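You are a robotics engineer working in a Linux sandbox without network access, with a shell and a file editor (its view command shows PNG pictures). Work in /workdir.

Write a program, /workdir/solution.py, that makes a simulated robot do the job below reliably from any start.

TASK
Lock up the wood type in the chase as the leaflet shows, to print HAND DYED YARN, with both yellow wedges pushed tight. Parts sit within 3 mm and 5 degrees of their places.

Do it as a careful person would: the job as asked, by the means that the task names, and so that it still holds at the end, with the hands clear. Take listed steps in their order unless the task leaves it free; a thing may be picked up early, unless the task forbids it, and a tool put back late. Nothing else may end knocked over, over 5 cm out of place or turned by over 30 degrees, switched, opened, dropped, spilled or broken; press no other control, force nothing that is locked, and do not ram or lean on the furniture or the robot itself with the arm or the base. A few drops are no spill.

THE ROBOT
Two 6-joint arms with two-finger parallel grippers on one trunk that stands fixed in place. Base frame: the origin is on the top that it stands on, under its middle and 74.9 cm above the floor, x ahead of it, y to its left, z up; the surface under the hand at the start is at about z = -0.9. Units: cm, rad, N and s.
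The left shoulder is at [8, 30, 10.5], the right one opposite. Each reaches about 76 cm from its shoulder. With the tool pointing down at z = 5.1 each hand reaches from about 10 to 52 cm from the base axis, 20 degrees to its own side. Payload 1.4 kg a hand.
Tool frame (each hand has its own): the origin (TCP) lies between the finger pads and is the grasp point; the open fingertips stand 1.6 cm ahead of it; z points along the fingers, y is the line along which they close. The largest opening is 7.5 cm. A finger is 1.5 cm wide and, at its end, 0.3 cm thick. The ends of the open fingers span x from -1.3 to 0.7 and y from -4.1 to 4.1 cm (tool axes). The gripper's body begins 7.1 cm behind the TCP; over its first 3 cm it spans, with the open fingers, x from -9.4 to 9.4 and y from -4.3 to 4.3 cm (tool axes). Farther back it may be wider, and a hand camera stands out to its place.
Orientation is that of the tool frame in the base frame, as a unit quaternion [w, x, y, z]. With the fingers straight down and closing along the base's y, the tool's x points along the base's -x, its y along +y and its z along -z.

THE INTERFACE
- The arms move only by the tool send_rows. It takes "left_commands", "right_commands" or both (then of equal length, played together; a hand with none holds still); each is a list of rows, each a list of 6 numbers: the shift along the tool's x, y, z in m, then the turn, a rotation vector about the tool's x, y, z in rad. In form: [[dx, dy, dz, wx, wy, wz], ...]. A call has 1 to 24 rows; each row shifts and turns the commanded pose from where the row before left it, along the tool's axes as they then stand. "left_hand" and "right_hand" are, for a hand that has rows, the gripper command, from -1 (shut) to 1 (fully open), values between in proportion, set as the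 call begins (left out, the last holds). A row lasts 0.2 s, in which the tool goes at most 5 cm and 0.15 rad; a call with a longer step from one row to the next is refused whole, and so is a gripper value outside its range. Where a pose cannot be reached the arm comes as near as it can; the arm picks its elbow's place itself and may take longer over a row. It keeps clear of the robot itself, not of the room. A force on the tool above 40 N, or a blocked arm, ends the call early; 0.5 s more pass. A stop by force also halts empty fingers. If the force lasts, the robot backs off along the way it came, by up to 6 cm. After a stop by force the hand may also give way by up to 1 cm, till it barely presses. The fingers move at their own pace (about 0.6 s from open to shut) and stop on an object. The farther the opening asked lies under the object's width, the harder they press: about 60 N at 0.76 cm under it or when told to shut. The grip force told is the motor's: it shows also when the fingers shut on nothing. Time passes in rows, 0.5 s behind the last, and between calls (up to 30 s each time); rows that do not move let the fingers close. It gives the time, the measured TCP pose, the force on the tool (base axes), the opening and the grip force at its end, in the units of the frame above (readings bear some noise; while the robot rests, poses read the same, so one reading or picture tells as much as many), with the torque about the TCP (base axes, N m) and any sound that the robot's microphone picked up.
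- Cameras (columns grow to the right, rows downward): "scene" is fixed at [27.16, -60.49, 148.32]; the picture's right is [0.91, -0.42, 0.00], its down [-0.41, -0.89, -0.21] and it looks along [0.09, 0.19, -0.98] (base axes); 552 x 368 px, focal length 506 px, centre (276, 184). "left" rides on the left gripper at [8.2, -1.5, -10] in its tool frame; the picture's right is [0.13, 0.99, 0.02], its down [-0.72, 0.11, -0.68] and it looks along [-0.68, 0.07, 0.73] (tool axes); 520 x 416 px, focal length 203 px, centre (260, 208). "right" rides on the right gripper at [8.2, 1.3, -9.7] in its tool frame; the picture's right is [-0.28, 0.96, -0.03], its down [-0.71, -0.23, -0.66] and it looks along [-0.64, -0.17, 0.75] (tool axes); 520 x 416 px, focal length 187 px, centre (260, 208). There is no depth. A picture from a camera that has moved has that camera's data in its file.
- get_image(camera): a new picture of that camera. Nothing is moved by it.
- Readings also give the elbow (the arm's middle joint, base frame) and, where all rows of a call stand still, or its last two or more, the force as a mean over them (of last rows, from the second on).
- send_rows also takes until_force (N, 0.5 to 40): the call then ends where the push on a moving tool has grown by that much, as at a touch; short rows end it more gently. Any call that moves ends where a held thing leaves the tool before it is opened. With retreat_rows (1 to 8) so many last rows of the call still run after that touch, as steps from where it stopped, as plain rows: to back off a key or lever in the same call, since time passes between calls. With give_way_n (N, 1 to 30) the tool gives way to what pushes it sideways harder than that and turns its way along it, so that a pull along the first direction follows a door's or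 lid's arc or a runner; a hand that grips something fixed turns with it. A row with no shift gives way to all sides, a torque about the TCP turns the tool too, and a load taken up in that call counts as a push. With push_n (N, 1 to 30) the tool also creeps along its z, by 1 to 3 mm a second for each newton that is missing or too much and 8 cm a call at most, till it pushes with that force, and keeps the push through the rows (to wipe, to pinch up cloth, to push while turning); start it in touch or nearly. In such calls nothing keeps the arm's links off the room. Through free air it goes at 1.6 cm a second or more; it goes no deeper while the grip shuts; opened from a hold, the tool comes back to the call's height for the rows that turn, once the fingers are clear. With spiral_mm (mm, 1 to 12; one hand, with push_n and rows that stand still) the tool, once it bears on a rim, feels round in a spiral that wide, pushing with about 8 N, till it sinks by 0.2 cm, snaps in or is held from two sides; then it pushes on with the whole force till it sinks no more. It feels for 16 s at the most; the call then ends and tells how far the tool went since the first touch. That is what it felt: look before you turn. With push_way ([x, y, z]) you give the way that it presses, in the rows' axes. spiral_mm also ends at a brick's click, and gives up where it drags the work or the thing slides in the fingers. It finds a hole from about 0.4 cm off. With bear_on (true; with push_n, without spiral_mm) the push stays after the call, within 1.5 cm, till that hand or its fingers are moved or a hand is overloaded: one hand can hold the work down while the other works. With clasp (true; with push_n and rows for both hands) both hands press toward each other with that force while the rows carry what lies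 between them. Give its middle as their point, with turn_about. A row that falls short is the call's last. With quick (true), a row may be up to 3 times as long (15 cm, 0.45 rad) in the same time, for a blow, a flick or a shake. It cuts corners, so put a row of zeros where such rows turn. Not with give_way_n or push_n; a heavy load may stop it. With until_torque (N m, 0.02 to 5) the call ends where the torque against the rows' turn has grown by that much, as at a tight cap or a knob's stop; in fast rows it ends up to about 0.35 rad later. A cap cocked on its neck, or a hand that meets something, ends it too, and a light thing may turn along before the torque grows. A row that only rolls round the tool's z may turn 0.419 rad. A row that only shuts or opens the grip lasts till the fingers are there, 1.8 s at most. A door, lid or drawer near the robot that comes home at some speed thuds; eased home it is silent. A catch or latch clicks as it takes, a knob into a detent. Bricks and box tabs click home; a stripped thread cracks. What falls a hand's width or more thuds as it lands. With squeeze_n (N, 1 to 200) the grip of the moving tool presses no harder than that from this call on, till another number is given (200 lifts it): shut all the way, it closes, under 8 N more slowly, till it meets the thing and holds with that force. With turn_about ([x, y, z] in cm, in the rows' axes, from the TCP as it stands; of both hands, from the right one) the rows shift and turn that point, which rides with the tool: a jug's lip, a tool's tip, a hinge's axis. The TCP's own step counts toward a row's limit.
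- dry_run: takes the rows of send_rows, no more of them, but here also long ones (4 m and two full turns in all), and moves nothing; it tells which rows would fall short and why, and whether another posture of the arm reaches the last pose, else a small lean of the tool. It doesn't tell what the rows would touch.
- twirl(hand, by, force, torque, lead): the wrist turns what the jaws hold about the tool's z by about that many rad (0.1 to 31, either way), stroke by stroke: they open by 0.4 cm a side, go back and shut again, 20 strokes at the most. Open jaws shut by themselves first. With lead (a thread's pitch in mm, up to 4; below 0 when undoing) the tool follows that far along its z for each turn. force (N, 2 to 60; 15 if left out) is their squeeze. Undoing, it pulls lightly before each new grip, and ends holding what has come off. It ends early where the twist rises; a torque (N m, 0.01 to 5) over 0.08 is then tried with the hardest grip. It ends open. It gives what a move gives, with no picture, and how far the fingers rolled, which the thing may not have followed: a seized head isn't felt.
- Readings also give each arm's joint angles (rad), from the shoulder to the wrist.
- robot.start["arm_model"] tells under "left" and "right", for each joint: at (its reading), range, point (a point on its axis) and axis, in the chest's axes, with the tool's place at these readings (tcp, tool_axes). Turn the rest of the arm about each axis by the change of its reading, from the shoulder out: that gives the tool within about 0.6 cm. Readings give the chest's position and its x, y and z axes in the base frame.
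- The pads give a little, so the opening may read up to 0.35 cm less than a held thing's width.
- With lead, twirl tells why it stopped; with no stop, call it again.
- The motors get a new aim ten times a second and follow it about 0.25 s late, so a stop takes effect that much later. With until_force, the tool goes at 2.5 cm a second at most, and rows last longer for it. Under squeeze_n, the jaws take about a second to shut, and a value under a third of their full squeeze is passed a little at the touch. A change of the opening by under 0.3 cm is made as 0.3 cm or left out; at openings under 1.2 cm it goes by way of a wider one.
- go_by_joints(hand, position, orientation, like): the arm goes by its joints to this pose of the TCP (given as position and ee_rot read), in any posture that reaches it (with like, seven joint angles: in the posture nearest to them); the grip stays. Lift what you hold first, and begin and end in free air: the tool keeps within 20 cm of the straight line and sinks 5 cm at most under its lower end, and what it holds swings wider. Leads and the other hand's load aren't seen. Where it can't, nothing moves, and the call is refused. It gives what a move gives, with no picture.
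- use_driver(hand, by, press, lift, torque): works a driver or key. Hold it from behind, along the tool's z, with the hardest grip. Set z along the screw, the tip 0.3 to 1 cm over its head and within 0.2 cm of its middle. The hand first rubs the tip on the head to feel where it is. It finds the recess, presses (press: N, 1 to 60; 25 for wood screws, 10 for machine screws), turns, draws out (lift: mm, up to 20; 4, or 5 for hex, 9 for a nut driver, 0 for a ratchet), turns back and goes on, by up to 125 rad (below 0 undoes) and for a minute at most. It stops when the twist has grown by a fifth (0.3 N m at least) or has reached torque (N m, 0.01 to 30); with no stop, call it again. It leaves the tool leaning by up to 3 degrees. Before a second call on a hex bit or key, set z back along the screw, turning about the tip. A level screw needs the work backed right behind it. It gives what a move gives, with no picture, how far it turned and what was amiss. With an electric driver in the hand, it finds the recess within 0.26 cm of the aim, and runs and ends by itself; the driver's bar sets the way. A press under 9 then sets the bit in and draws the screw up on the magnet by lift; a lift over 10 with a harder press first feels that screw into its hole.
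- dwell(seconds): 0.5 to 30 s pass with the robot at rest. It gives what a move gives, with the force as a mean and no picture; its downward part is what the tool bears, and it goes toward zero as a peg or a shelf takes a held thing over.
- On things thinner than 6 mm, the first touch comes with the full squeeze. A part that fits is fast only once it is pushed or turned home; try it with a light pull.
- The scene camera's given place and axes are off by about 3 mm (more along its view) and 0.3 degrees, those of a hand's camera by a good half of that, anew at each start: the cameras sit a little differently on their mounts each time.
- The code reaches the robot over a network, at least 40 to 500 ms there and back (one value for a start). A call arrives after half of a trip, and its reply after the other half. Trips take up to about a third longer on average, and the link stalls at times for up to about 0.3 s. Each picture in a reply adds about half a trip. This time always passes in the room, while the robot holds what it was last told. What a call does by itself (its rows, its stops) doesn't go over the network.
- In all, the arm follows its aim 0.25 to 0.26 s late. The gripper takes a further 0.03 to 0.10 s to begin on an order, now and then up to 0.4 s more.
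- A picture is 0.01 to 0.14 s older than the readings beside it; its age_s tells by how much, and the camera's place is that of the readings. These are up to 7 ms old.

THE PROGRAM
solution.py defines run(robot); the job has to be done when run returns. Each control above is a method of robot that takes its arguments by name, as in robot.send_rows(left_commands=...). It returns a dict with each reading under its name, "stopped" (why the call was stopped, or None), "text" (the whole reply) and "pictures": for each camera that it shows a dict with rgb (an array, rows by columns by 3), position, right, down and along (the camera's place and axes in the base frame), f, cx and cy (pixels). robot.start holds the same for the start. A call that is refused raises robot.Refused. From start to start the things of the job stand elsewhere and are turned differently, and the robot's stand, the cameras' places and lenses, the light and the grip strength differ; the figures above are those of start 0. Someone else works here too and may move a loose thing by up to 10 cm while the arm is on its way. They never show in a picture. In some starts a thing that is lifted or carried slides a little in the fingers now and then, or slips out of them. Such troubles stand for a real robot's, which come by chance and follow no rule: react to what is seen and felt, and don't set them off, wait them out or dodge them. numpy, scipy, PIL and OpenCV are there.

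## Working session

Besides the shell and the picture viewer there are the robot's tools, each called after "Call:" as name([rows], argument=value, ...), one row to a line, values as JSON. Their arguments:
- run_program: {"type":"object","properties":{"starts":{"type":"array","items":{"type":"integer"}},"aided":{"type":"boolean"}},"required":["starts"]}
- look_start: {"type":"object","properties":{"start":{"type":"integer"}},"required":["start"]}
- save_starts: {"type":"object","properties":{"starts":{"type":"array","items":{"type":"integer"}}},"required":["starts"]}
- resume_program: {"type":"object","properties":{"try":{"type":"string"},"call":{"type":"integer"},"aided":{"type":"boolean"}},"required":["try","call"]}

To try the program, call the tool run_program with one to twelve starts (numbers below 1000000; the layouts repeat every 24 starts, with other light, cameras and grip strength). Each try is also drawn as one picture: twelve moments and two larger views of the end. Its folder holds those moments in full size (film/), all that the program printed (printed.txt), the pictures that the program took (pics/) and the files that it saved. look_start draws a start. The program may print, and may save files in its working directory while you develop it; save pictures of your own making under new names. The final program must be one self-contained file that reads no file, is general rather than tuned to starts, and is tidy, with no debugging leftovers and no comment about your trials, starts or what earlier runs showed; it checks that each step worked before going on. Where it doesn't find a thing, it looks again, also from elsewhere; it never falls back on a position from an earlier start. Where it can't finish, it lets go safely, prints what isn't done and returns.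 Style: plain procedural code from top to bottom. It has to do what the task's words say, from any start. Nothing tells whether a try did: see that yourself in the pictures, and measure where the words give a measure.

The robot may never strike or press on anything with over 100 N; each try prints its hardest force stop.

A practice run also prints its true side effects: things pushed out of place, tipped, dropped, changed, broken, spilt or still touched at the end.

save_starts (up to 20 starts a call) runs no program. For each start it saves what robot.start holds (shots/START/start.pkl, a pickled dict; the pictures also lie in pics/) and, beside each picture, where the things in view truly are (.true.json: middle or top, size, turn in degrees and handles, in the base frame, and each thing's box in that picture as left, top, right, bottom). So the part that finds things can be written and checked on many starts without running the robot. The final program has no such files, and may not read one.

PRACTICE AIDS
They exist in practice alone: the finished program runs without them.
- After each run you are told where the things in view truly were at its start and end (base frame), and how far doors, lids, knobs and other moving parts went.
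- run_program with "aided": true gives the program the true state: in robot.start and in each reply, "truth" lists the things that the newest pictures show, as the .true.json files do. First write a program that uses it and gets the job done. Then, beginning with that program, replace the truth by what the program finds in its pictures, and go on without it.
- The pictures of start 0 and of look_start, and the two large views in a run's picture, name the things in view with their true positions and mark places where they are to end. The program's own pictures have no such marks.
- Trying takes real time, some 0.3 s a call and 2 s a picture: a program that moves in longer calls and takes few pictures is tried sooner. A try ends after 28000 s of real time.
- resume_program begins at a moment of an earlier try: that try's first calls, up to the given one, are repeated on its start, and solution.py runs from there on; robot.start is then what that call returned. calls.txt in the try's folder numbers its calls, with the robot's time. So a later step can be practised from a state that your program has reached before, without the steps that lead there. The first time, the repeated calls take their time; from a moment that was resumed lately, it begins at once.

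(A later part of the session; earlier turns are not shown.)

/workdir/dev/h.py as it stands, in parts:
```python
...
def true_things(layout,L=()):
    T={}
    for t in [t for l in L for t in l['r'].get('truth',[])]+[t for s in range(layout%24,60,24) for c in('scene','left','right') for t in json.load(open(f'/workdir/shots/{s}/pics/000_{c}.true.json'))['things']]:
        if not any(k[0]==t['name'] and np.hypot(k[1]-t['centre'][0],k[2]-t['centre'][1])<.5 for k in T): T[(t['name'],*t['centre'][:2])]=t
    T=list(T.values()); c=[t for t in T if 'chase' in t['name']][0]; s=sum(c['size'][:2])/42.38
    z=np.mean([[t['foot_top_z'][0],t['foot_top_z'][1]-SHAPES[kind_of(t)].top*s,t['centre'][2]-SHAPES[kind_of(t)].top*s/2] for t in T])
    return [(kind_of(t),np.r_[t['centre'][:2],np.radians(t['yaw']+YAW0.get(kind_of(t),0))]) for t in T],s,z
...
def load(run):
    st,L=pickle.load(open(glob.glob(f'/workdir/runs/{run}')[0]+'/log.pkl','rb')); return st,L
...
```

```bash
cd /workdir && cat src/p8*.py
```

```text
# ---------------------------------------------------------------- planning how to carry a part

HOVER = 4.5


def in_chase(spot):
    """The frame on the chase's floor for a spot given in the chase, at nominal size."""
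    size = job.x[SIZE]
    return thing_frame(job.chase) @ shift(0, 0, FLOOR * size) @ at_spot(np.multiply(spot, [size, size, 1]))


def grip_widths(thing, holds):
    """How wide a part is between the fingers. A hold is the tool's frame in the part's."""
    outline = thing.shape.outline * job.x[SIZE]
    across = np.interp(holds[..., 0, 3] - 0.3, outline[:2, 0], (outline[:1:-1] - outline[:2])[:, 1])
    return np.where(abs(holds[..., 0, 1]) > 0.7, np.ptp(outline[:, 0]), across)


def ways_to_hold(thing):
    """The holds for a part and how awkward each is."""
    outline = thing.shape.outline * job.x[SIZE]
    stick = thing.kind in FAMILIES[1]
    yaw, along, tilt, lean = lattice(np.arange(0, 6, np.pi if stick else np.pi / 2),
                                     spread(4, 1) * 0.22 * outline.max() if stick else [-0.6, -0.2, 0, 0.6],
                                     np.arange(-4, 7) * 0.12, [0, 0.1, -0.1, 0.22, -0.22, 0.36, -0.36, 0.5, -0.5]).T
    spine = (outline[:2] + outline[:1:-1]) / 2
    axis = at_spot([*spine.mean(0), np.arctan2(*(spine[1] - spine[0])[::-1])])
    holds = axis @ spin(2, yaw) @ shift(along) @ spin(0, lean) @ DOWN @ spin(1, -tilt) @ shift(0, 0, -0.9)
    tips = 0.85 if thing.kind == "wedge" else 0.9 * job.x[SIZE] if "taper" in thing.kind else 0.6
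    holds[:, 2, 3] += (tips + 0.65 * np.cos(tilt) * np.cos(lean) + 0.45 * abs(np.sin(tilt))
                       + abs(np.sin(lean)) * (grip_widths(thing, holds) / 2 + 0.4))
    costs = 3 * tilt ** 2 + 8 * abs(lean) + (0.06 if stick else 0.8) * along ** 2
    deep = holds[:, 2, 3] + 1.5 * holds[:, 2, 2] + abs(np.sin(lean)) * grip_widths(thing, holds) / 2 < thing.shape.top * job.x[SIZE] - 0.2
    return holds[deep], costs[deep]


def strain(arm, thing, tools, gaps):
    """How awkward it is to bring the open fingers down round a part to each tool frame; infinite if impossible."""
    q = joints_for(arm, tools)
    costs = np.full(len(q), np.inf)
    gaps = np.round(np.broadcast_to(gaps, len(q)) * 5) / 5
    for gap in np.unique(gaps[slack(q) > 0.03]):
        chosen = (slack(q) > 0.03) & (gaps == gap)
        above = reachable(arm, shift(0, 0, HOVER) @ tools[chosen])
        room = np.minimum(clearance(arm, q[chosen], gap, [thing]), clearance(arm, np.nan_to_num(above), gap, [thing]))
        costs[chosen] = np.interp(np.where(slack(above) > 0, room, -1), [-0.05, 0.1, 0.3, 0.55], [12, 6, 1.5, 0], np.inf)
    return costs + np.interp(slack(q), [0.03, 0.1, 0.25], [2, 0.5, 0])


def tried_before(tools):
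    """An extra cost for tool frames like those at which something has gone wrong."""
    return sum(2 * np.exp(-abs((tools - failed) * [1, 1, 1, 0.3]).sum((1, 2)) / 2) for failed in job.failed)


def landing(step, thing, holds):
    """For each hold, the frames by which the part goes down near its place, with room for the fingers."""
    none = np.zeros(len(holds))
    if thing.kind == "wedge":
        wall = np.sign(wrap(step.spot[2], np.pi / 2))
        back = spin(2, none - wall * HALF_TAPER) @ shift(-6.2, -0.5 * wall) @ spin(2, wall * HALF_TAPER)
        moves = [shift(0, 0, 0.4) @ back, shift(0, 0, -0.15) @ back]
    elif "taper" in thing.kind:
        away = 1 if thing.kind == "dark taper" else -1
        corner = shift(*thing.shape.outline[0 if away > 0 else 3] * job.x[SIZE])
        swung = corner @ spin(2, away * 1.05 / (holds[:, 0, 3] - corner[0, 3])) @ inverse(corner)
        moves = [shift(x, away * y, z) @ swung for x, y, z in
                 ((0.9, 0.6, 1.65), (0.9, -0.1, 1.65), (0.9, 0.05, 0.25), (-0.1, 0.1, 0.15), (0, 0.1, -0.15))]
    else:
        crosswise = abs(holds[:, 0, 1]) > 0.7
        moves = [shift(np.where(crosswise, 1.3, free), -np.where(crosswise, free, 1.3), z)
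                 for free, z in ((0.55, 0.4), (-0.25, 0.15), (-0.15, -0.15))]
    return in_chase(step.spot) @ np.stack(moves, 1)


def ways_round(thing, holds):
    """The holds, and for a part that is the same both ways round, those with the part turned."""
    return spin(2, np.arange(0, 6, thing.shape.period))[:, None] @ holds


def placing_strain(arm, step, thing, holds):
    frames = landing(step, thing, holds)
    rest = frames[:, 2 if "taper" in thing.kind else 0]
    rest[:, 2, 3] = in_chase(step.spot)[2, 3]
    costs = strain(arm, thing, rest @ holds, grip_widths(thing, holds) + release_room(thing))
    suited = abs(holds[:, 2, 1]) < 0.17
    if thing.kind == "wedge":
        suited &= abs(holds[:, 0, 1]) > 0.7
    if thing.kind in FAMILIES[1]:
        suited &= abs(holds[:, 0, 3] - 0.8 * ("taper" in thing.kind)) < (2.6 if "taper" in thing.kind else 3.6)
    return np.where(suited, costs, np.inf)


def release_room(thing):
    return 0.5 if "taper" in thing.kind else 0.8


def free_frames(thing):
    """Frames on the bare table, among the other things, at which a part can be put down, and their costs."""
    size = job.x[SIZE]
    corners = cv2.convexHull(np.float32(job.ground))
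    spots = job.chance.uniform([*np.min(job.ground, 0), -np.pi], [*np.max(job.ground, 0), np.pi], (5000, 3))
    spots = spots[[cv2.pointPolygonTest(corners, spot[:2], True) > length(thing.shape.outline).max() - 2 for spot in spots]]
    frames = shift(0, 0, job.x[LEVEL]) @ at_spot(spots)
    rim = np.c_[thing.shape.edges[::3, :2] * size, np.full(len(thing.shape.edges[::3]), 1.6)]
    frames = frames[room_around(apply(frames, rim), 0, [thing]).min(1) > 1.55]
    aside = abs(spot_of(inverse(shape_frame(job.chase)) @ frames)[:, :2]) - OUTSIDE / 2
    frames = frames[aside.max(1) > 0][:350]
    detour = cdist(frames[:, :2, 3], [thing_frame(thing)[:2, 3], thing_frame(job.chase)[:2, 3]]).sum(1)
    return frames, 0.03 * detour + 3 * sum(length(frames[:, :2, 3] - failed[:2, 3]) < 6 for failed in job.failed)


def best_of_each_way(holds, costs):
    """The cheapest hold for each way that the hand can face."""
    facing = np.round(np.arctan2(holds[:, 1, 1], holds[:, 0, 1]) / (np.pi / 2)) % 4
    best = [np.where(facing == way, costs, np.inf).argmin() for way in np.unique(facing[np.isfinite(costs)])]
    return [(holds[i], costs[i]) for i in best]


def onward_costs(step, thing, frames):
    """What it would cost to get a part into its place from each of the frames."""
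    holds, awkward = ways_to_hold(thing)
    holds, awkward = holds[awkward < 1.2], awkward[awkward < 1.2]
    onward = 12 + 0.3 * length(frames[:, :2, 3] - job.x[job.chase.slot[:2]])
    for arm in job.arms:
        for hold, cost in best_of_each_way(holds, awkward + placing_strain(arm, step, thing, holds)):
            for turned in ways_round(thing, hold)[:, 0]:
                onward = np.minimum(onward, cost + strain(arm, thing, frames @ turned, grip_widths(thing, hold) + 1.5))
    return onward


def plan_pick(step, thing):
    """The cost, arm and hold for taking a part to its place, or first to where it is easier to take."""
    holds, awkward = ways_to_hold(thing)
    picks, plans = [], []
    for arm in job.arms:
        costs = awkward + strain(arm, thing, thing_frame(thing) @ holds, grip_widths(thing, holds) + 1.5)
        costs += 2 * tried_before(thing_frame(thing) @ holds)
        picks += [(arm, hold, cost) for hold, cost in best_of_each_way(holds, costs) if cost < 9]
        fair = np.flatnonzero(costs < 9)
        for turned in ways_round(thing, holds[fair]) if len(fair) else []:
            total = costs[fair] + 0.7 * awkward[fair] + placing_strain(arm, step, thing, turned) + 0.3 * (not arm.at_work)
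            plans.append((total.min(), arm, holds[fair[total.argmin()]]))
    if all(cost > 4.5 for cost, _, _ in plans):
        frames, costs = free_frames(thing)
        costs = costs + onward_costs(step, thing, frames)
        for arm, hold, cost in picks:
            total = cost + 2 + costs + strain(arm, thing, frames @ hold, grip_widths(thing, hold) + 1.5)
            plans.append((total.min(initial=np.inf), arm, hold))
    return min(plans, key=lambda plan: plan[0], default=(np.inf, None, None))


# ---------------------------------------------------------------- taking up and setting down

def hold_of(thing):
    return inverse(thing_frame(thing)) @ tool_frame(thing.holder)


def rise(arm, height):
    glide(arm, shift(0, 0, height) @ tool_frame(arm), 1.0, within=np.inf)


def descend(arm, tool, within=None, short=0.45):
    """Goes down to a tool frame; something is amiss if the tool stops more than short above it."""
    left = glide(arm, tool, 0.7 if within else 0.4, within)
    note("descend", left)
    if left[2] < -short:
        job.failed.append(tool)
        raise Trouble("something is in the way down")


def take_up(arm, thing, hold):
    width, planned = grip_widths(thing, hold), thing_frame(thing) @ hold
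    travel(arm, reachable(arm, shift(0, 0, HOVER) @ planned), width + 1.5)
    for height in (2.2, 0):
        look(arm)
        if height and thing.seen < job.looks - 1:
            job.failed.append(planned)
            thing.misses = 9
            raise Trouble(f"the {thing.kind} is not where it was")
        tool = thing_frame(thing) @ hold
        if length((tool - planned)[:3, 3]) > 1.2 or length((tool - planned)[:3, 1]) > 0.2:
            raise Trouble(f"the {thing.kind} has moved")
        descend(arm, shift(0, 0, height) @ tool, 0.2)
    send(arm, [arm.aim] * 5, 0, squeeze_n=35)
    note("grip", thing.kind, float(width), arm.gap)
    if not -0.55 < arm.gap - width < 0.35 + 2 * abs(hold[2, 1]):
        job.failed.append(planned)
        set_gap(arm, max(arm.gap, width) + 1)
        loosen(thing, 0.7, 0.2)
        raise Trouble(f"the fingers have missed the {thing.kind}")
    reached = inverse(thing_frame(thing)) @ tool_frame(arm)
    closing = unit(hold[:3, 1] * [1, 1, 0])
    settled = hold @ spin(1, np.arcsin(hold[:3, 0] @ reached[:3, 2]))
    settled[:3, 3] = reached[:3, 3] - closing * (closing @ (reached - hold)[:3, 3])
    arm.held, thing.holder, thing.grip = thing, arm, inverse(settled)
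    job.x[thing.slot] = 0
    free = 0.6 if thing.kind in FAMILIES[1] else 0.25
    reset_doubt(thing, [*(0.08 + free * abs(closing[1::-1])), 0.06, 0.12, *[0.03 + abs(hold[2, 1]) / 2] * 2])
    rise(arm, HOVER)


def lay(thing, spot):
    """Counts a part as lying at a spot, on the table or on the chase's floor."""
    inside = (abs(spot_of(inverse(shape_frame(job.chase)) @ at_spot(spot))[:2]) < INSIDE / 2).all()
    job.x[thing.slot] = [*spot, FLOOR * job.x[SIZE] * inside, 0, 0]
    thing.shape = (SHAPES_IN_CHASE if inside else SHAPES)[thing.kind]


def let_go(thing):
    lay(thing, spot_of(thing_frame(thing)))
    reset_doubt(thing, [0.3, 0.3, 0.3 / length(thing.shape.outline).max(), 0, 0, 0])
    thing.holder.held = thing.holder = None


def set_down(thing, way_down, in_place):
    """Sets a held part down, by its place or on the table. way_down gives the part's frames for a hold."""
    arm = thing.holder

    def tools(height=None):
        frames = way_down(hold_of(thing))
        if height is not None:
            frames[:, 2, 3] = frames[-1, 2, 3] + height
        return frames @ hold_of(thing)

    travel(arm, reachable(arm, tools(HOVER)[0]))
    for _ in range(2):
        view = look(arm)
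        note("in hand", thing.seen == job.looks, thing.score, job.x[thing.slot], "chase", job.looks - job.chase.seen, job.chase.score)
        descend(arm, tools(2.9)[0], 0.15)
    first, *rest = tools()
    descend(arm, first, 0.2, 0.45 if in_place else 1.0)
    for tool in rest:
        descend(arm, tool, None, 0.75 if in_place else 1.6)
    send(arm, [arm.q] * 2)
    set_gap(arm, max(arm.gap, grip_widths(thing, hold_of(thing))) + (release_room(thing) if in_place else 1.5))
    let_go(thing)
    rise(arm, HOVER)


def deliver(step, thing):
    """Sets a held part down by its place if this hold allows it, or else where a better hold can be had."""
    arm = thing.holder
    holds = ways_round(thing, hold_of(thing))[:, 0]
    direct = placing_strain(arm, step, thing, holds) + (np.inf if step.landings > 1 else 0)
    note("deliver", direct)
    if direct.min() > 4:
        frames, costs = free_frames(thing)
        costs = costs + onward_costs(step, thing, frames) + strain(arm, thing, frames @ holds[0], arm.gap + 1.5)
        if costs.min(initial=np.inf) + 2 * step.fetches - 2 < direct.min():
            note("relay", spot_of(frames[costs.argmin()]), costs.min())
            set_down(thing, lambda hold: shift(0, 0, [0.5, -0.15]) @ frames[costs.argmin()], False)
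            return
    if np.isinf(direct.min()):
        raise Trouble(f"there is nowhere to put the {thing.kind} down")
    step.landings += 1
    turn = spin(2, np.pi * direct.argmin())
    set_down(thing, lambda hold: landing(step, thing, turn @ hold[None])[0] @ turn, True)


def plan_drag(thing):
    """The arm, the frame of its shut fingers on top of a part, and the move that makes the part easier to take."""
    frame = thing_frame(thing)
    moves = np.array([[far * np.cos(angle), far * np.sin(angle), 0] for angle, far in lattice(np.arange(32) * np.pi / 16, [2, 4, 6, 9, 12])])
    rim = apply(shape_frame(thing), np.c_[load_balls(thing)[:, :2] / job.x[SIZE], np.ones(len(load_balls(thing)))])
    room = room_around(rim + np.linspace(moves / 6, moves, 6)[:, :, None], 0.4, [thing]).min(2)
    awkward = np.interp(room.min(0), [-1, 0, 0.8], [12, 1.5, 0]) + np.interp(room[-1], [0, 2], [1.5, 0])
    yaw, lean, roll = job.chance.uniform([-0.4, 0, -2.1], [0.4, 1.35, 2.1], (4000, 3)).T
    face = thing.shape.face[distance_to(thing.shape.solids[0][:4], thing.shape.face) < -0.5]
    face = job.chance.choice(face, 4000) * [1, 1, 0]
    tops, off_middle = apply(shape_frame(thing), face + [0, 0, thing.shape.top]), length(face) / length(thing.shape.outline).max()
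    plans = []
    for arm in job.arms:
        out = frame[:3, 3] - arm.base[:3, 3]
        tools = spin(2, np.arctan2(out[1], out[0]) + yaw) @ spin(1, -lean) @ spin(2, roll) @ DOWN
        points = apply(tools, SHUT_BALLS[:, :3]) - SHUT_BALLS[:, 3:] * [0, 0, 1]
        tools[:, :3, 3] = tops - points[np.arange(len(tools)), np.where(SHUT_BALLS[:, 2] > 1.2, points[..., 2], 9).argmin(1)]
        costs = strain(arm, thing, tools, 0) + lean + 5 * off_middle ** 2 + tried_before(tools)
        hardship = awkward + 0.5 * np.maximum(abs(length((out + moves)[:, :2]) - 42) - 18, 0)
        move = moves[(hardship + job.chance.random(len(moves)) * 0.3).argmin()]
        costs = costs + strain(arm, thing, shift(*move) @ tools, 0) + hardship.min()
        plans.append((costs.min(), arm, tools[costs.argmin()], move))
        note("drag plan", arm.name, costs.min(), np.c_[yaw, lean, roll, off_middle][costs.argmin()], move, hardship.min()) if np.isfinite(costs.min()) else 0
    return min(plans, key=lambda plan: plan[0])


def drag(arm, thing, tool, move):
    """Draws a part over the table with the fingertips on its top."""
    on_top = inverse(thing_frame(thing)) @ tool
    job.failed.append(tool)
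    travel(arm, reachable(arm, shift(0, 0, 2.5) @ tool), 0)
    look(arm)
    tool = thing_frame(thing) @ on_top
    descend(arm, shift(0, 0, 0.8) @ tool, 0.2)
    glide(arm, tool, 0.3, force=(0, 0, -2))
    left = glide(arm, shift(*move) @ tool, 0.5, force=(0, 0, -3))
    note("dragged", thing.seen == job.looks, left)
    rise(arm, HOVER)
    job.x[thing.slot[:2]] += move[:2]
    loosen(thing, 1.5, 0.3)
```

```bash
cd /workdir && cat src/p9*.py; cat dev/tail.py dev/build.py dev/h.py dev/ed.py
```

```text
# ---------------------------------------------------------------- pushing parts home

def off_place(step):
    """How far a step's part is from its place, along the chase's axes: x, y and yaw."""
    off = spot_of(inverse(in_chase([*step.spot[:2], 0])) @ thing_frame(step.thing))
    return np.r_[off[:2], wrap(off[2] - step.spot[2], step.thing.shape.period)]


def plan_push(thing, way, distance, run_up):
    """The arm and the frame of its shut fingers as they touch a part, to push it one way over the table."""
    frame = thing_frame(thing)
    corners = footprint(thing.kind, spot_of(frame))
    side = (outward(corners) @ way).argmin()
    inward, ends = -outward(corners)[side], corners[[side, (side + 1) % 4]]
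    half = length(ends[1] - ends[0]) / 2
    face = shift(*ends.mean(0), frame[2, 3]) @ spin(2, np.arctan2(inward[1], inward[0]))
    yaw, lean, tilt, aside, height = lattice(np.arange(8) * np.pi / 4, [-0.3, -0.15, 0, 0.15, 0.3, 0.45, 0.6],
                                             spread(0.5, 0.17), spread(2, 1) * max(0.25, 0.22 * half),
                                             [0.55, 0.95, 1.35] if "taper" in thing.kind else [0.55]).T
    tools = spin(1, -lean) @ spin(0, tilt) @ spin(2, yaw) @ DOWN @ shift(0, 0, -1.5)
    points = apply(tools, SHUT_BALLS[:, :3])
    lift = height * job.x[SIZE] - (points[..., 2] - SHUT_BALLS[:, 3]).min(1)
    heights, fronts = points[..., 2] + lift[:, None], points[..., 0] + SHUT_BALLS[:, 3]
    lead, tip_lead = (np.where(heights < top, fronts, -9).max(1) for top in (thing.shape.top * job.x[SIZE], height[:, None] + 0.65))
    tools = face @ shift(-lead, aside, lift) @ tools
    awkward = (3 * np.maximum(lead - tip_lead, 0) + 5 * (height - 0.55) ** 2 + 2 * lean ** 2 + 3 * tilt ** 2 + 1.2 * abs(np.sin(2 * yaw))
               + 2 * (aside / max(half, 1)) ** 2 + tried_before(tools))
    plans = []
    for arm in job.arms:
        costs = awkward + strain(arm, None, shift(*(-run_up * way)) @ tools, 0) + 2 * (not arm.at_work)
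        fair = np.argsort(costs)[:150]
        costs = costs[fair] + 0.5 * strain(arm, thing, shift(*(distance * way)) @ tools[fair], 0)
        plans.append((costs.min(), arm, tools[fair[costs.argmin()]]))
        note("push plan", arm.name, costs.min(), np.c_[yaw, lean, tilt, aside][fair[costs.argmin()]]) if np.isfinite(costs.min()) else 0
    cost, arm, tool = min(plans, key=lambda plan: plan[0])
    if not np.isfinite(cost):
        raise Trouble(f"the fingers find no room beside the {thing.kind}")
    return arm, tool


def get_behind(thing, way, distance):
    """Brings shut fingers down behind a part. Returns the arm and its tool's frame where it will touch."""
    run_up = 0.3 if "taper" in thing.kind else 0.55
    arm, tool = plan_push(thing, way, distance, run_up)
    beside = inverse(thing_frame(thing)) @ tool
    travel(arm, reachable(arm, shift(*(-run_up * way), 2.8) @ tool), 0)
    look(arm)
    tool = thing_frame(thing) @ beside
    descend(arm, shift(*(-run_up * way), 2.2) @ tool, 0.15)
    glide(arm, shift(*(-run_up * way)) @ tool, within=0.25)
    return arm, tool


def back_off(arm, way):
    tool = shift(*(-0.4 * way)) @ tool_frame(arm)
    glide(arm, shift(0, 0, [0, HOVER]) @ tool, within=np.inf)


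def push_home(step, axis):
    """Pushes a part to the left wall (axis 0) or to the head (axis 1), and a little the other way too."""
    homeward = (thing_frame(job.chase)[:2, :2] * [-1, 1]).T
    way, distance = homeward[axis], max((off_place(step)[:2] * [1, -1])[axis], 0)
    arm, tool = get_behind(step.thing, way, distance)
    left = glide(arm, [tool, shift(*((distance + 0.7) * way + 0.35 * homeward[1 - axis])) @ tool], 0.35)
    note("pushed", axis, distance, left)
    back_off(arm, way)
    off = off_place(step) * [axis, 1 - axis, 0.2]
    job.x[step.thing.slot[:3]] += np.r_[thing_frame(job.chase)[:2, :2] @ (off - off_place(step))[:2], (off - off_place(step))[2]]
    loosen(step.thing, 0.2 + 0.2 * distance, 0.2 / length(step.thing.shape.outline).max())
    check_on(arm, step.thing)


def press(arm, line, way, force):
    """Presses one way with a force, keeping to the line through a tool frame. Returns how far along the tips are."""
    along = (apply(tool_frame(arm), TIP) - apply(line, TIP))[0, :2] @ way
    q = reachable(arm, shift(*(along * way)) @ line)
    lead = leverage(arm, q, [*way, 0])
    aim = q + arm.bias + force * lead + FRICTION_LAG * np.tanh(lead * STIFFNESS / 10) / 2
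    send(arm, [*np.linspace(arm.aim, aim, 4)[1:], aim, aim])
    return (apply(tool_frame(arm), TIP) - apply(line, TIP))[0, :2] @ way


def drive_wedge(step, force):
    """Pushes a wedge along its wall until it goes no farther under a force."""
    place = in_chase(step.spot)
    way = place[:2, 0]
    distance = max((place - thing_frame(step.thing))[:2, 3] @ way, 0)
    arm, tool = get_behind(step.thing, way, distance)
    home = shift(*((place - thing_frame(step.thing)) @ [-2.15, 0, 0, 1])[:2]) @ tool
    glide(arm, [tool, shift(*(0.5 * way)) @ home], 0.4)
    for pressure in [*np.arange(3, force, 2), force, force]:
        along = press(arm, home, way, pressure)
        note("press", pressure, along, (inverse(home) @ tool_frame(arm))[:3, 3], LOG[-1]["r"].get(arm.name + "_mean force"))
        if along > 0.8:
            break
    send(arm, np.linspace(arm.aim, arm.q, 5)[1:])
    back_off(arm, way)
    job.x[step.thing.slot[:3]] = spot_of(shift(*(along * way)) @ place)
    loosen(step.thing, 0.3, 0.05)
    check_on(arm, step.thing)


# ---------------------------------------------------------------- the job

def check_on(arm, thing):
    """Looks at a thing, from elsewhere if need be. One that does not show is forgotten."""
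    views = [look(arm)]
    while thing.seen != job.looks and len(views) < 3 and views[-1]:
        views.append(look_closely(job.x[thing.slot[:3]], views))
    if thing.seen != job.looks:
        job.last_seen[thing.kind] = job.x[thing.slot[:2]]
        forget(thing)
        raise Trouble(f"the {thing.kind} is gone")


def search_for(kind):
    """Looks for a part of a kind, first round where one was last seen and then all round the chase."""
    family = next(kinds for kinds in FAMILIES if kind in kinds)
    middle = job.x[job.chase.slot[:2]]
    for middle, radius, count in ((job.last_seen.get(kind, middle), 15, 5), (middle, 55, 24)):
        views = list(islice(sweep(middle, radius), count))
        take_stock(views, [family], job.chase)
        go_over(views[-5:])
        if lacking(kind) <= 0:
            return


def leaflet_steps():
    """The parts in the leaflet's order, with their spots in the chase, whose head is at +y."""
    steps = []
    (left, foot), (right, head) = -INSIDE / 2, INSIDE / 2
    y = head
    for line in LINES:
        if line != LINES[0]:
            steps.append(("strip", [left + 6.705, y - STRIP_WIDTH / 2, 0]))
            y -= STRIP_WIDTH
        x = left
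        for letter in line:
            steps.append((letter, [x + LETTER_WIDTH[letter] / 2, y - LETTER_LENGTH / 2, 0]))
            x += LETTER_WIDTH[letter]
        y -= LETTER_LENGTH
    steps += [("dark taper", [x + 1.553, head - 7.475, -np.pi / 2]), ("red taper", [left + 6.68, y - 1.475, 0]),
              ("wedge", [right - 0.86, head - 7.475, np.pi / 2 - HALF_TAPER]),
              ("wedge", [left + 6.68, foot + 0.86, np.pi + HALF_TAPER])]
    return [Record(kind=kind, spot=np.array(spot), thing=None, fetches=0, landings=0, pushes=[0, 0]) for kind, spot in steps]


def fetch(step):
    """Takes up the handiest part for a step."""
    others = [other.thing for other in job.steps if other is not step]
    for _ in range(2):
        loose = [thing for thing in job.things if thing.kind == step.kind and not any(thing is other for other in others)]
        if loose:
            break
        search_for(step.kind)
    else:
        raise Trouble(f"no {step.kind} is to be seen")
    cost, arm, hold, thing = min(((*plan_pick(step, thing), thing) for thing in loose), key=lambda plan: plan[0])
    if np.isinf(cost):
        cost, arm, tool, move, thing = min(((*plan_drag(thing), thing) for thing in loose), key=lambda plan: plan[0])
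        if np.isinf(cost):
            raise Trouble(f"the {step.kind} cannot be reached")
        note("drag", step.kind, job.x[thing.slot[:3]], move)
        drag(arm, thing, tool, move)
        check_on(arm, thing)
        return
    note("fetch", step.kind, job.x[thing.slot[:3]], arm.name, cost, "at", hold[:3, 3], "z", hold[:3, 2], "y", hold[:3, 1])
    step.thing, step.fetches, step.landings, step.pushes = thing, step.fetches + 1, 0, [0, 0]
    take_up(arm, thing, hold)


def advance(step):
    """Does the next thing that a step needs. True when it needs nothing more."""
    thing = step.thing
    if thing and thing.holder:
        arm = thing.holder
        deliver(step, thing)
        check_on(arm, thing)
        return False
    off = off_place(step) if any(thing is other for other in job.things) else np.full(3, np.inf)
    note("off", step.kind, off * [1, 1, 57.3])
    if abs(off[2]) > 0.4 or length(off[:2]) > (7.5 if step.kind == "wedge" else 2.6) or not job.x[thing.slot[3]]:
        fetch(step)
    elif step.kind == "wedge":
        if step.pushes[0]:
            return True
        drive_wedge(step, 3)
        step.pushes[0] += 1
    else:
        gaps = off[:2] * [1, -1] + abs(off[2]) - np.interp(step.pushes, [0, 1, 3], [0.15, 0.22, 0.35])
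        if gaps.max() < 0:
            return True
        step.pushes[gaps.argmax()] += 1
        push_home(step, gaps.argmax())
    return False


def regroup(trouble):
    """After a trouble, gets the hands clear and checks on whatever is in doubt."""
    note("TROUBLE", trouble)
    for arm in job.arms:
        if arm.held and arm.gap < 0.4:
            thing = arm.held
            let_go(thing)
            loosen(thing, 1.5, 0.3)
            thing.misses = 9
        recover(arm)
        if tool_frame(arm)[2, 3] < job.x[LEVEL] + HOVER + 1:
            rise(arm, job.x[LEVEL] + HOVER + 2.5 - tool_frame(arm)[2, 3])
    for thing in job.things:
        if thing.misses > 2 and not any(arm.held for arm in job.arms):
            check_on(max(job.arms, key=lambda arm: arm.at_work), thing)


def carry_out(step):
    trouble = None
    for _ in range(30):
        try:
            if trouble:
                regroup(trouble)
            trouble = None
            if advance(step):
                return
        except Trouble as new_trouble:
            trouble = new_trouble
    raise Trouble(f"the {step.kind} is not in its place: {trouble}")


def lock_up():
    for step in job.steps:
        carry_out(step)
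    for step in job.steps[-2:]:
        drive_wedge(step, 12)
    for step in job.steps:
        note("end", step.kind, off_place(step) * [1, 1, 57.3])
    for arm in job.arms:
        park(arm)


def run(robot):
    begin(robot)
    survey()
    lock_up()


# ======== development only
import pickle, time, traceback
np.set_printoptions(precision=2, suppress=True, linewidth=200, legacy="1.25")
LOG, NOTES = [], []
def note(*a):
    NOTES.append(f"{len(LOG)} " + " ".join(f"{v:.2f}" if isinstance(v, float) else str(v) for v in a))
class Logged:
    def __init__(s, robot): s.robot, s.start, s.Refused = robot, robot.start, robot.Refused
    def __getattr__(s, name):
        def call(**kw):
            try: r = getattr(s.robot, name)(**kw)
            except s.Refused as e:
                LOG.append(dict(name=name, kw=kw, refused=str(e))); note("REFUSED", name, e); raise
            c = dict(r); c["pictures"] = {k: {**p, "rgb": cv2.imencode(".png", p["rgb"])[1]} for k, p in r.get("pictures", {}).items()}
            LOG.append(dict(name=name, kw=kw, r=c, x=job.x.copy(), things=[(t.kind, t.slot, thing_frame(t), bool(t.holder)) for t in job.things]))
            if r.get("stopped") or "out of reach" in r["text"]: note("STOP", r["stopped"], r["text"][-420:].replace("\n", " "))
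            return r
        return call
SNAPS = {}
def snap():
    import zlib
    keep = [(a.lens, a.window) for a in job.arms]
    for a in job.arms: a.lens = Record(f=a.lens.f, centre=a.lens.centre)
    SNAPS.setdefault(len(LOG), zlib.compress(pickle.dumps({k: v for k, v in vars(job).items() if k not in ("robot", "postures")}), 1))
    for a, k in zip(job.arms, keep): a.lens, a.window = k
plain_advance = advance
def advance(step):
    snap()
    return plain_advance(step)
def restore(robot, blob):
    import zlib, base64
    job.robot, job.chance = robot, np.random.default_rng(0)
    state = pickle.loads(zlib.decompress(base64.b64decode(blob)))
    job.arms = state["arms"]; job.postures = random_postures(); vars(job).update(state)
plain_run = globals().get("run")
def run(robot):
    t0, c0 = time.time(), time.process_time()
    try: (globals().get("main") or plain_run)(Logged(robot))
    except Exception as e: print("CRASH", repr(e)[:200]); note(traceback.format_exc())
    finally:
        print("calls", len(LOG), "real %.0f cpu %.0f" % (time.time() - t0, time.process_time() - c0))
        pickle.dump((dict(robot.start), LOG), open("log.pkl", "wb")); pickle.dump(SNAPS, open("snaps.pkl", "wb")); open("notes.txt", "w").write("\n".join(NOTES) + "\n")
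"""build.py [dev|final] [extra dev file]"""
import sys,glob,re
src=''.join(open(f).read() for f in sorted(glob.glob('/workdir/src/p*.py')))
if sys.argv[1]=='final':
    src=''.join(l for l in src.splitlines(True) if not l.lstrip().startswith('note(') and not l.rstrip().endswith('# dev'))
elif sys.argv[1]=='resume':
    import pickle,base64
    S=pickle.load(open(f'/workdir/runs/{sys.argv[2]}/snaps.pkl','rb')); n=max(k for k in S if k<=int(sys.argv[3])); print('call',n)
    src+=open('/workdir/dev/tail.py').read()+f"BLOB = {base64.b64encode(S[n])!r}\ndef main(robot):\n    restore(robot, BLOB)\n    lock_up()\n"+''.join(open(f).read() for f in sys.argv[4:])
else:
    src+=open('/workdir/dev/tail.py').read()+''.join(open(f).read() for f in sys.argv[2:])
compile(src,'solution.py','exec'); open('/workdir/solution.py','w').write(src); print(len(src.splitlines()),'lines')
import os; os.environ['OMP_NUM_THREADS']='1'; os.environ['OPENBLAS_NUM_THREADS']='1'
import glob,pickle,time,sys,json
sys.path.insert(0,'/workdir/dev')
from u import grid,truth
for _f in sorted(glob.glob('/workdir/src/p*.py')): exec(compile(open(_f).read(),_f,'exec'))
np.set_printoptions(precision=2,suppress=True,linewidth=170)
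def kind_of(t): return t['name'][7].upper() if 'letter' in t['name'] else dict(i='chase',f='strip',d='dark taper',r='red taper',w='wedge')[t['name'][0]]
YAW0={'dark taper':180}
def true_things(layout,L=()):
    T={}
    for t in [t for l in L for t in l['r'].get('truth',[])]+[t for s in range(layout%24,60,24) for c in('scene','left','right') for t in json.load(open(f'/workdir/shots/{s}/pics/000_{c}.true.json'))['things']]:
        if not any(k[0]==t['name'] and np.hypot(k[1]-t['centre'][0],k[2]-t['centre'][1])<.5 for k in T): T[(t['name'],*t['centre'][:2])]=t
    T=list(T.values()); c=[t for t in T if 'chase' in t['name']][0]; s=sum(c['size'][:2])/42.38
    z=np.mean([[t['foot_top_z'][0],t['foot_top_z'][1]-SHAPES[kind_of(t)].top*s,t['centre'][2]-SHAPES[kind_of(t)].top*s/2] for t in T])
    return [(kind_of(t),np.r_[t['centre'][:2],np.radians(t['yaw']+YAW0.get(kind_of(t),0))]) for t in T],s,z
def fake(start):
    job.x=np.zeros(0); job.cov=np.zeros((0,0)); job.things=[]; new_states([-.4,1],[.6,.05])
    job.arms=[new_arm('left',1,start),new_arm('right',-1,start)]; job.scene_bracket=new_errors([.3,.3,.005,.5,.005,.005]); job.fixtures=np.zeros((0,6,4)); job.looks=0
RUNS=[('008_start24',24),('008_start5',5),('008_start17',17),('005_start13',13),('004_start3',3)]
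def rgbof(flat): return np.clip((np.exp(flat.image[...,:3])-.12)*255*flat.image[...,3:],0,255).astype(np.uint8)
def overlay(view,k=1.5,rot=True):
    im=cv2.resize(view.rgb,None,fx=k,fy=k,interpolation=cv2.INTER_CUBIC)
    im[cv2.resize(cv2.morphologyEx(view.image[...,3],cv2.MORPH_GRADIENT,np.ones((2,2))),im.shape[1::-1])>.4]=(0,0,255)
    for t in job.things:
        fr=shape_frame(t); p,sh=edges_in_view(view,t.shape,fr,t)
        for u in pixels(view,inverse(camera_frame(view))@fr,p[sh]):
            if abs(u).max()<3000: cv2.circle(im,tuple(np.round(((u+.5)*k-.5)*16).astype(int)),10,(0,255,0) if t.seen==job.looks else (0,200,255),-1,cv2.LINE_AA,4)
    return np.ascontiguousarray(im[::-1,::-1]) if rot else im
def note(*a): print(*[f"{v:.2f}" if isinstance(v, float) else v for v in a])
def load(run):
    st,L=pickle.load(open(glob.glob(f'/workdir/runs/{run}')[0]+'/log.pkl','rb')); return st,L
def pic(l):
    k,p=next(iter(l['r']['pictures'].items())); return {**p,'rgb':cv2.imdecode(p['rgb'],1)}
class Stub:
    """kinematics only"""
    class Refused(Exception): pass
    def __init__(s,start): s.start=start; s.r={k:v for k,v in start.items()}; s.r.update(stopped=None,text=''); s.rows=0; s.calls=0
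    def setq(s,arm,q): s.r[arm.name+'_joint angles']=[-arm.side*q[0],q[1],0,q[2],q[3],np.pi/2+arm.side*q[4],arm.side*q[5]]
    def get_image(s,camera): return dict(pictures={camera:s.start['pictures'][camera]},text='')
    def send_rows(s,**kw):
        s.calls+=1
        for arm in job.arms:
            if arm.name+'_commands' in kw:
                T=links(arm,arm.aim)[3]; rows=np.array(kw[arm.name+'_commands']); s.rows+=len(rows)
                assert len(rows)<=24 and length(rows[:,:3]).max()<.05 and length(rows[:,3:]).max()<.15 and np.isfinite(rows).all()
                for r in rows:
                    S=shift(*r[:3]*100); S[:3,:3]=Rotation.from_rotvec(r[3:]).as_matrix(); T=T@S
                s.setq(arm,solve_joints(arm,T))
                if arm.name+'_hand' in kw: s.r[arm.name+'_finger_gap']=s.gap(arm,3.75*(kw[arm.name+'_hand']+1))
        return dict(s.r)
    def gap(s,arm,g): return g
def truths(L,upto=None):
    """latest true spot of everything, from an aided log"""
    T=[]
    for l in L[:upto]:
        for t in l.get('r',{}).get('truth',[]):
            k=kind_of(t); sp=np.r_[t['centre'][:2],np.radians(t['yaw']+YAW0.get(k,0))]
            if not any(k==a and length((sp-b)[:2])<.3 for a,b in T): T.append((k,sp))
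    return T
def logged_views(L):
    for l in L:
        if 'r' not in l: continue
        if l['name']!='get_image':
            if 'right_joint angles' in l['r']: take_readings(l['r'])
        elif l['kw']['camera']!='scene': yield new_view(pic(l),job.arms[l['kw']['camera']=='right'])
def nearest(T,kind,spot):
    k,sp=min(T,key=lambda t:length((t[1]-spot)[:2])); d=spot-sp; d[2]=np.degrees(wrap(d[2],SHAPES[k].period)); return k,d
def colour_map(views,mid,R=52,res=4,marks=True):
    P=lattice(spread(R,1/res)[::-1],spread(R,1/res),[0])[:,[1,0,2]]+[*mid,job.x[LEVEL]+2]; n=int(np.sqrt(len(P))); S=np.zeros((len(P),3)); W=np.zeros(len(P))+1e-6; G=np.zeros(len(P))
    for v in views:
        uv=pixels(v,inverse(v.frame),P); r=v.frame[:3,3]-P; g=v.f*r[:,2]/(r**2).sum(1)*(sample(v.image,uv)[:,3]>.99); w=g**4; S+=sample(v.rgb,uv)*w[:,None]; W+=w; G=np.maximum(G,g)
    im=(S/W[:,None]*np.where(G>4,1,.6)[:,None]).reshape(n,n,3).astype(np.uint8).copy()
    for t in job.things if marks else []:
        p=(apply(shape_frame(t),np.c_[t.shape.outline,np.zeros(4)])[:,:2]-mid)*[res,-res]+n//2; cv2.polylines(im,[(p*16).astype(np.int32)],True,(0,255,0),1,cv2.LINE_AA,4); cv2.putText(im,t.kind[:2],tuple(p.max(0).astype(int)),0,.35,(0,255,255))
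    return im
def at_call(st,L,i):
    """job as it was just before log entry i was made (estimates only)"""
    job.robot=Record(start=st); job.x=np.zeros(0); job.cov=np.zeros((0,0)); new_states([0,1],[1,1]); job.arms=[new_arm('left',1,st),new_arm('right',-1,st)]; job.looks=0; job.chance=np.random.default_rng(0)
    r=[m['r'] for m in [dict(r=st)]+L[:i] if 'right_joint angles' in m.get('r',{})][-1]
    for a in job.arms: a.q=a.aim=a.parked=joint_readings(a,r); a.gap=r[a.name+'_finger_gap']
    job.x=L[i]['x'].copy(); job.cov=np.zeros((len(job.x),)*2); job.fixtures=np.array([prism(f,-1,2.1) for f in FEET[-1:]+FEET])
    job.things=[Record(kind=k,shape=SHAPES[k],slot=s,holder=None,score=0,misses=0,seen=0) for k,s,f,h in L[i]['things'] if not h]
def framed_views(st,L,a,b):
    V=[]
    for i in range(a,min(b,len(L)-1)):
        if L[i]['name']=='get_image' and L[i]['kw']['camera']!='scene' and 'x' in L[i+1]:
            at_call(st,L,i+1); v=new_view(pic(L[i]),job.arms[L[i]['kw']['camera']=='right']); v.call=i+1
            job.cov[v.arm.wobble,v.arm.wobble]=WOBBLE**2; take_in(v); V.append(v)
    return V
import glob
def rep(part,*pairs):
    p=glob.glob(f'/workdir/src/p{part}_*.py')[0] if isinstance(part,int) else part; s=open(p).read()
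    for a,b in zip(pairs[::2],pairs[1::2]):
        assert s.count(a)==1,(s.count(a),a); s=s.replace(a,b)
    open(p,'w').write(s)
def fun(part,name,text):
    import re
    p=glob.glob(f'/workdir/src/p{part}_*.py')[0]; s=open(p).read()
    m=re.search(rf'^def {name}\(.*?(?=^\n\n\S|\Z)',s,re.S|re.M); assert m,name
    open(p,'w').write(s[:m.start()]+text.lstrip('\n')+s[m.end():] if text else s[:m.start()-2]+s[m.end():])
```

```bash
cd /workdir && ls runs | tail -30; ls -la runs/018_start12; tail -3 runs/018_start12/calls.txt | cut -c1-200; cat runs/018_start12/printed.txt; cat dev/s1.py dev/s1.sh; cat dev/show.py dev/tr.py; df -h /workdir | tail -1
```

```text
011_start0
012_start0
013_start0
013_start2
014_start0
014_start2
014_start7
015_start12
016_start28
016_start29
016_start33
016_start38
016_start43
016_start44
016_start46
016_start47
017_start28
017_start29
018_start0
018_start1
018_start10
018_start11
018_start12
018_start2
018_start3
018_start4
018_start6
018_start7
018_start8
018_start9
total 1932
drwxr-xr-x  4 agent agent    4096 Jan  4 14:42 .
drwxr-xr-x 45 agent agent    4096 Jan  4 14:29 ..
-rw-r--r--  1 agent agent    2589 Jan  1  1970 calls.txt
drwxr-xr-x  2 agent agent    4096 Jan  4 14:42 film
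-rw-r--r--  1 agent agent 1860398 Jan  1  1970 film.png
drwxr-xr-x  2 agent agent    4096 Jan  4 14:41 pics
-rw-r--r--  1 agent agent       0 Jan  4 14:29 printed.txt
-rw-r--r--  1 agent agent   93414 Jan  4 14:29 solution.py
122 382.0 s get_image
123 385.4 s send_rows
124 385.4 s get_image
# the survey on logged views
exec(open('dev/h.py').read())
note=park=lambda *a:0; look_closely=lambda *a:None
for run in sys.argv[1:]:
    st,L=load(run); t0=time.time(); print(run[4:],end='')
    begin(Record(start=st,get_image=lambda camera:dict(pictures=dict(scene=pic([l for l in L if l['kw'].get('camera')=='scene'][0])))))
    def sweep(*a):
        job.views=[]
        for v in logged_views(L): take_in(v); job.views.append(v); yield v
    ts=take_stock
    def take_stock(v):
        d=ts(v); raise StopIteration(d)
    try: survey()
    except StopIteration as e: d=e.args[0]
    take_stock=ts; go_over(job.views)
    job.T=truths(L); job.robot=None; job.true=true_things(int(run.split('start')[1]),L)[1:]
    N=[nearest(job.T,t.kind,job.x[t.slot[:3]]) for t in job.things]; off=np.median([n[1] for n in N if length(n[1][:2])<2],0)*[1,1,0]
    print(' lack',[(k,lacking(k)) for k in set(NEEDED) if lacking(k)],'doubt',*['%s %.2f/%.1f/%.2f'%(f.kind[-5:],f.score,f.weight,f.lead) for f in d],end="\n")
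    print('  ',*[(t.kind[-5:] if length(e[:2])>2 else f'{t.kind}={k}{(e-off).round(1)}') for t,(k,e) in zip(job.things,N) if k!=t.kind or length((e-off)*[1,1,.15])>.6],'%.3f'%(job.x[1]-job.true[0]),'%.0fs'%(time.time()-t0))
    pickle.dump(job,open(f'/tmp/j_{run}.pkl','wb'))
python dev/s1.py 014_start0 014_start2 016_start{28,29,33,38} >/tmp/o1 2>&1 & python dev/s1.py 014_start7 015_start12 016_start{43,44,46,47} > /tmp/o2 2>&1; wait; cat /tmp/o1 /tmp/o2 | sed 's/\b0\././g; s/  */ /g'
# show.py RUN out CALL... : the pictures at/before calls with the estimates after them; env K=kind crops round that thing, Z=zoom
exec(open('dev/h.py').read())
st,L=load(sys.argv[1]); K=os.environ.get('K'); Z=float(os.environ.get('Z',2.5 if K else 1)); R=int(os.environ.get('R',90)); ims=[]
for n in map(int,sys.argv[3:]):
    i=max(j for j in range(n) if L[j]['name']=='get_image'); l=L[i]; p=pic(l); im=cv2.resize(p['rgb'],None,fx=Z,fy=Z,interpolation=cv2.INTER_CUBIC)
    im=(255*(im/255.)**float(os.environ.get('G',.7))).astype(np.uint8); mid=None
    if l['kw']['camera']!='scene':
        job.robot=Record(start=st); job.x=np.zeros(0); job.cov=np.zeros((0,0)); new_states([0,1],[1,1]); job.arms=[new_arm('left',1,st),new_arm('right',-1,st)]
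        arm=job.arms[l['kw']['camera']=='right']; arm.q=joint_readings(arm,[m['r'] for m in [dict(r=st)]+L[:i] if 'right_joint angles' in m.get('r',{})][-1])
        nx=L[min(i+1,len(L)-1)]; job.x=nx['x']; v=Record(arm=arm,frame=None,f=p['f'],centre=np.array([p['cx'],p['cy']])-.5); C=inverse(camera_frame(v))
        for k,slot,fr,held in nx['things']:
            sh=SHAPES[k]; P=np.c_[sh.outline,np.full(4,sh.top)]*job.x[1]
            if apply(C@fr,P)[:,2].min()<1: continue
            u=(pixels(v,C@fr,P)+.5)*Z-.5
            if not os.environ.get('N'):
                for c in u: cv2.drawMarker(im,tuple(np.round(c).astype(int)),(0,255,255) if held else (0,255,0),0,5)
            if k==K and (mid is None or held or length(u.mean(0)/Z-[260,230])<length(mid/Z-[260,230])): mid=u.mean(0)
    if K:
        mid=np.array([260,230])*Z if mid is None else mid; im=cv2.getRectSubPix(im,(int(2*R*Z),)*2,tuple(map(float,mid)))
    im=np.ascontiguousarray(im[::-1,::-1]) if l['kw']['camera']!='scene' else im; cv2.putText(im,str(i+1),(5,15),0,.5,(0,255,255)); ims.append(im)
c=int(os.environ.get('C',3)); h,w=np.max([i.shape[:2] for i in ims],0); ims=[np.pad(i,((0,h-i.shape[0]),(0,w-i.shape[1]),(0,0))) for i in ims]; c=min(c,len(ims)); ims+=[ims[0]*0]*(-len(ims)%c)
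cv2.imwrite('v/'+sys.argv[2]+'.png',np.vstack([np.hstack(ims[i:i+c]) for i in range(0,len(ims),c)])[...,::-1])
# tr.py N RUN... : the first N troubles of each run, with the step
import sys,re,glob
for d in sorted(x for a in sys.argv[2:] for x in glob.glob('runs/'+a)):
    out=[]; k=''
    try: lines=open(d+'/notes.txt').read().splitlines()
    except OSError: print(d,'no notes'); continue
    for l in lines:
        w=l.split()
        if len(w)<3: continue
        if w[1]=='off': k=w[2][:4]
        if w[1] in('TROUBLE','REFUSED') or w[1:3]==['look','failed']: out.append(f"{w[0]} {k}:"+re.sub(r'stopped in row \d+ \(\w+ hand\): |; the commanded.*|\bthe |something is |there is ','',' '.join(w[2:]))[:32])
        if w[1]=='dragged': out.append(f'{w[0]} {k}:DRAG')
    print(d[5:],len(out),'|'.join(out[:int(sys.argv[1])]))
/dev/vda        252G  6.3G   75G   8% /
```

```bash
cd /workdir && cat runs/018_*/printed.txt | grep calls; cat > dev/far.py <<'E'
exec(open('dev/h.py').read())
for n in range(24):
    L=[]
    for d in glob.glob('runs/01[4-8]_start*'):
        if int(d.split('start')[1])%24==n and os.path.exists(d+'/log.pkl') and os.path.getsize(d+'/log.pkl')<1.5e8: L=[l for l in pickle.load(open(d+'/log.pkl','rb'))[1][:70] if 'r' in l]; break
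    T,s,z=true_things(n,L)
    D=[(min(np.hypot(sp[0]-6,sp[1]-y) for y in(30,-30)),k,sp) for k,sp in T]
    c=[d for d in D if d[1]=='chase'][0]
    print(n,len(T),'chase %.0f'%c[0],c[2][:2].round(),*['%s:%.1f(%.0f,%.0f)'%(k,d,*sp[:2]) for d,k,sp in sorted(D,key=lambda e:-e[0]) if d>64])
E
python dev/far.py
```

```text
calls 1502 real 3613 cpu 213
calls 456 real 1479 cpu 201
calls 600 real 1806 cpu 121
calls 831 real 2323 cpu 133
calls 714 real 2057 cpu 237
calls 818 real 2403 cpu 202
calls 4136 real 8856 cpu 1014
calls 3379 real 7442 cpu 794
calls 1545 real 3520 cpu 315
calls 782 real 2378 cpu 178
calls 818 real 2568 cpu 228
0 21 chase 40 [ 45. -23.] red taper:72.2(78,-39) Y:70.3(76,-26)
1 21 chase 25 [ 30. -22.]
2 16 chase 36 [31.  5.]
3 17 chase 41 [34. -0.]
4 18 chase 34 [ 38. -17.] D:68.7(75,-26) red taper:64.3(70,-40)
5 17 chase 37 [ 41. -19.] H:64.1(65,-55)
6 20 chase 35 [ 38. -16.] D:70.3(76,-22) dark taper:64.3(68,-46)
7 19 chase 36 [ 41. -20.] D:76.0(82,-21) strip:72.9(78,-38)
8 17 chase 30 [ 36. -29.]
9 16 chase 29 [ 32. -17.]
10 17 chase 37 [ 42. -21.] N:67.2(73,-32)
11 18 chase 34 [ 37. -17.]
12 16 chase 39 [45. 27.] D:65.4(67,54) N:64.0(60,64)
13 16 chase 41 [ 46. -37.] R:64.3(62,-62)
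14 16 chase 44 [44.  9.] strip:69.8(74,14) A:69.5(75,25)
15 16 chase 28 [ 33. -22.]
16 16 chase 38 [31. -1.]
17 16 chase 42 [ 48. -26.] N:69.6(68,-62) strip:67.2(73,-39)
18 16 chase 23 [ 29. -28.]
19 16 chase 32 [30. -9.]
20 16 chase 35 [ 41. -26.] strip:73.8(79,-39) N:68.9(72,-48)
21 16 chase 21 [ 23. -16.]
22 16 chase 21 [ 22. -17.]
23 17 chase 37 [28.  1.]
```

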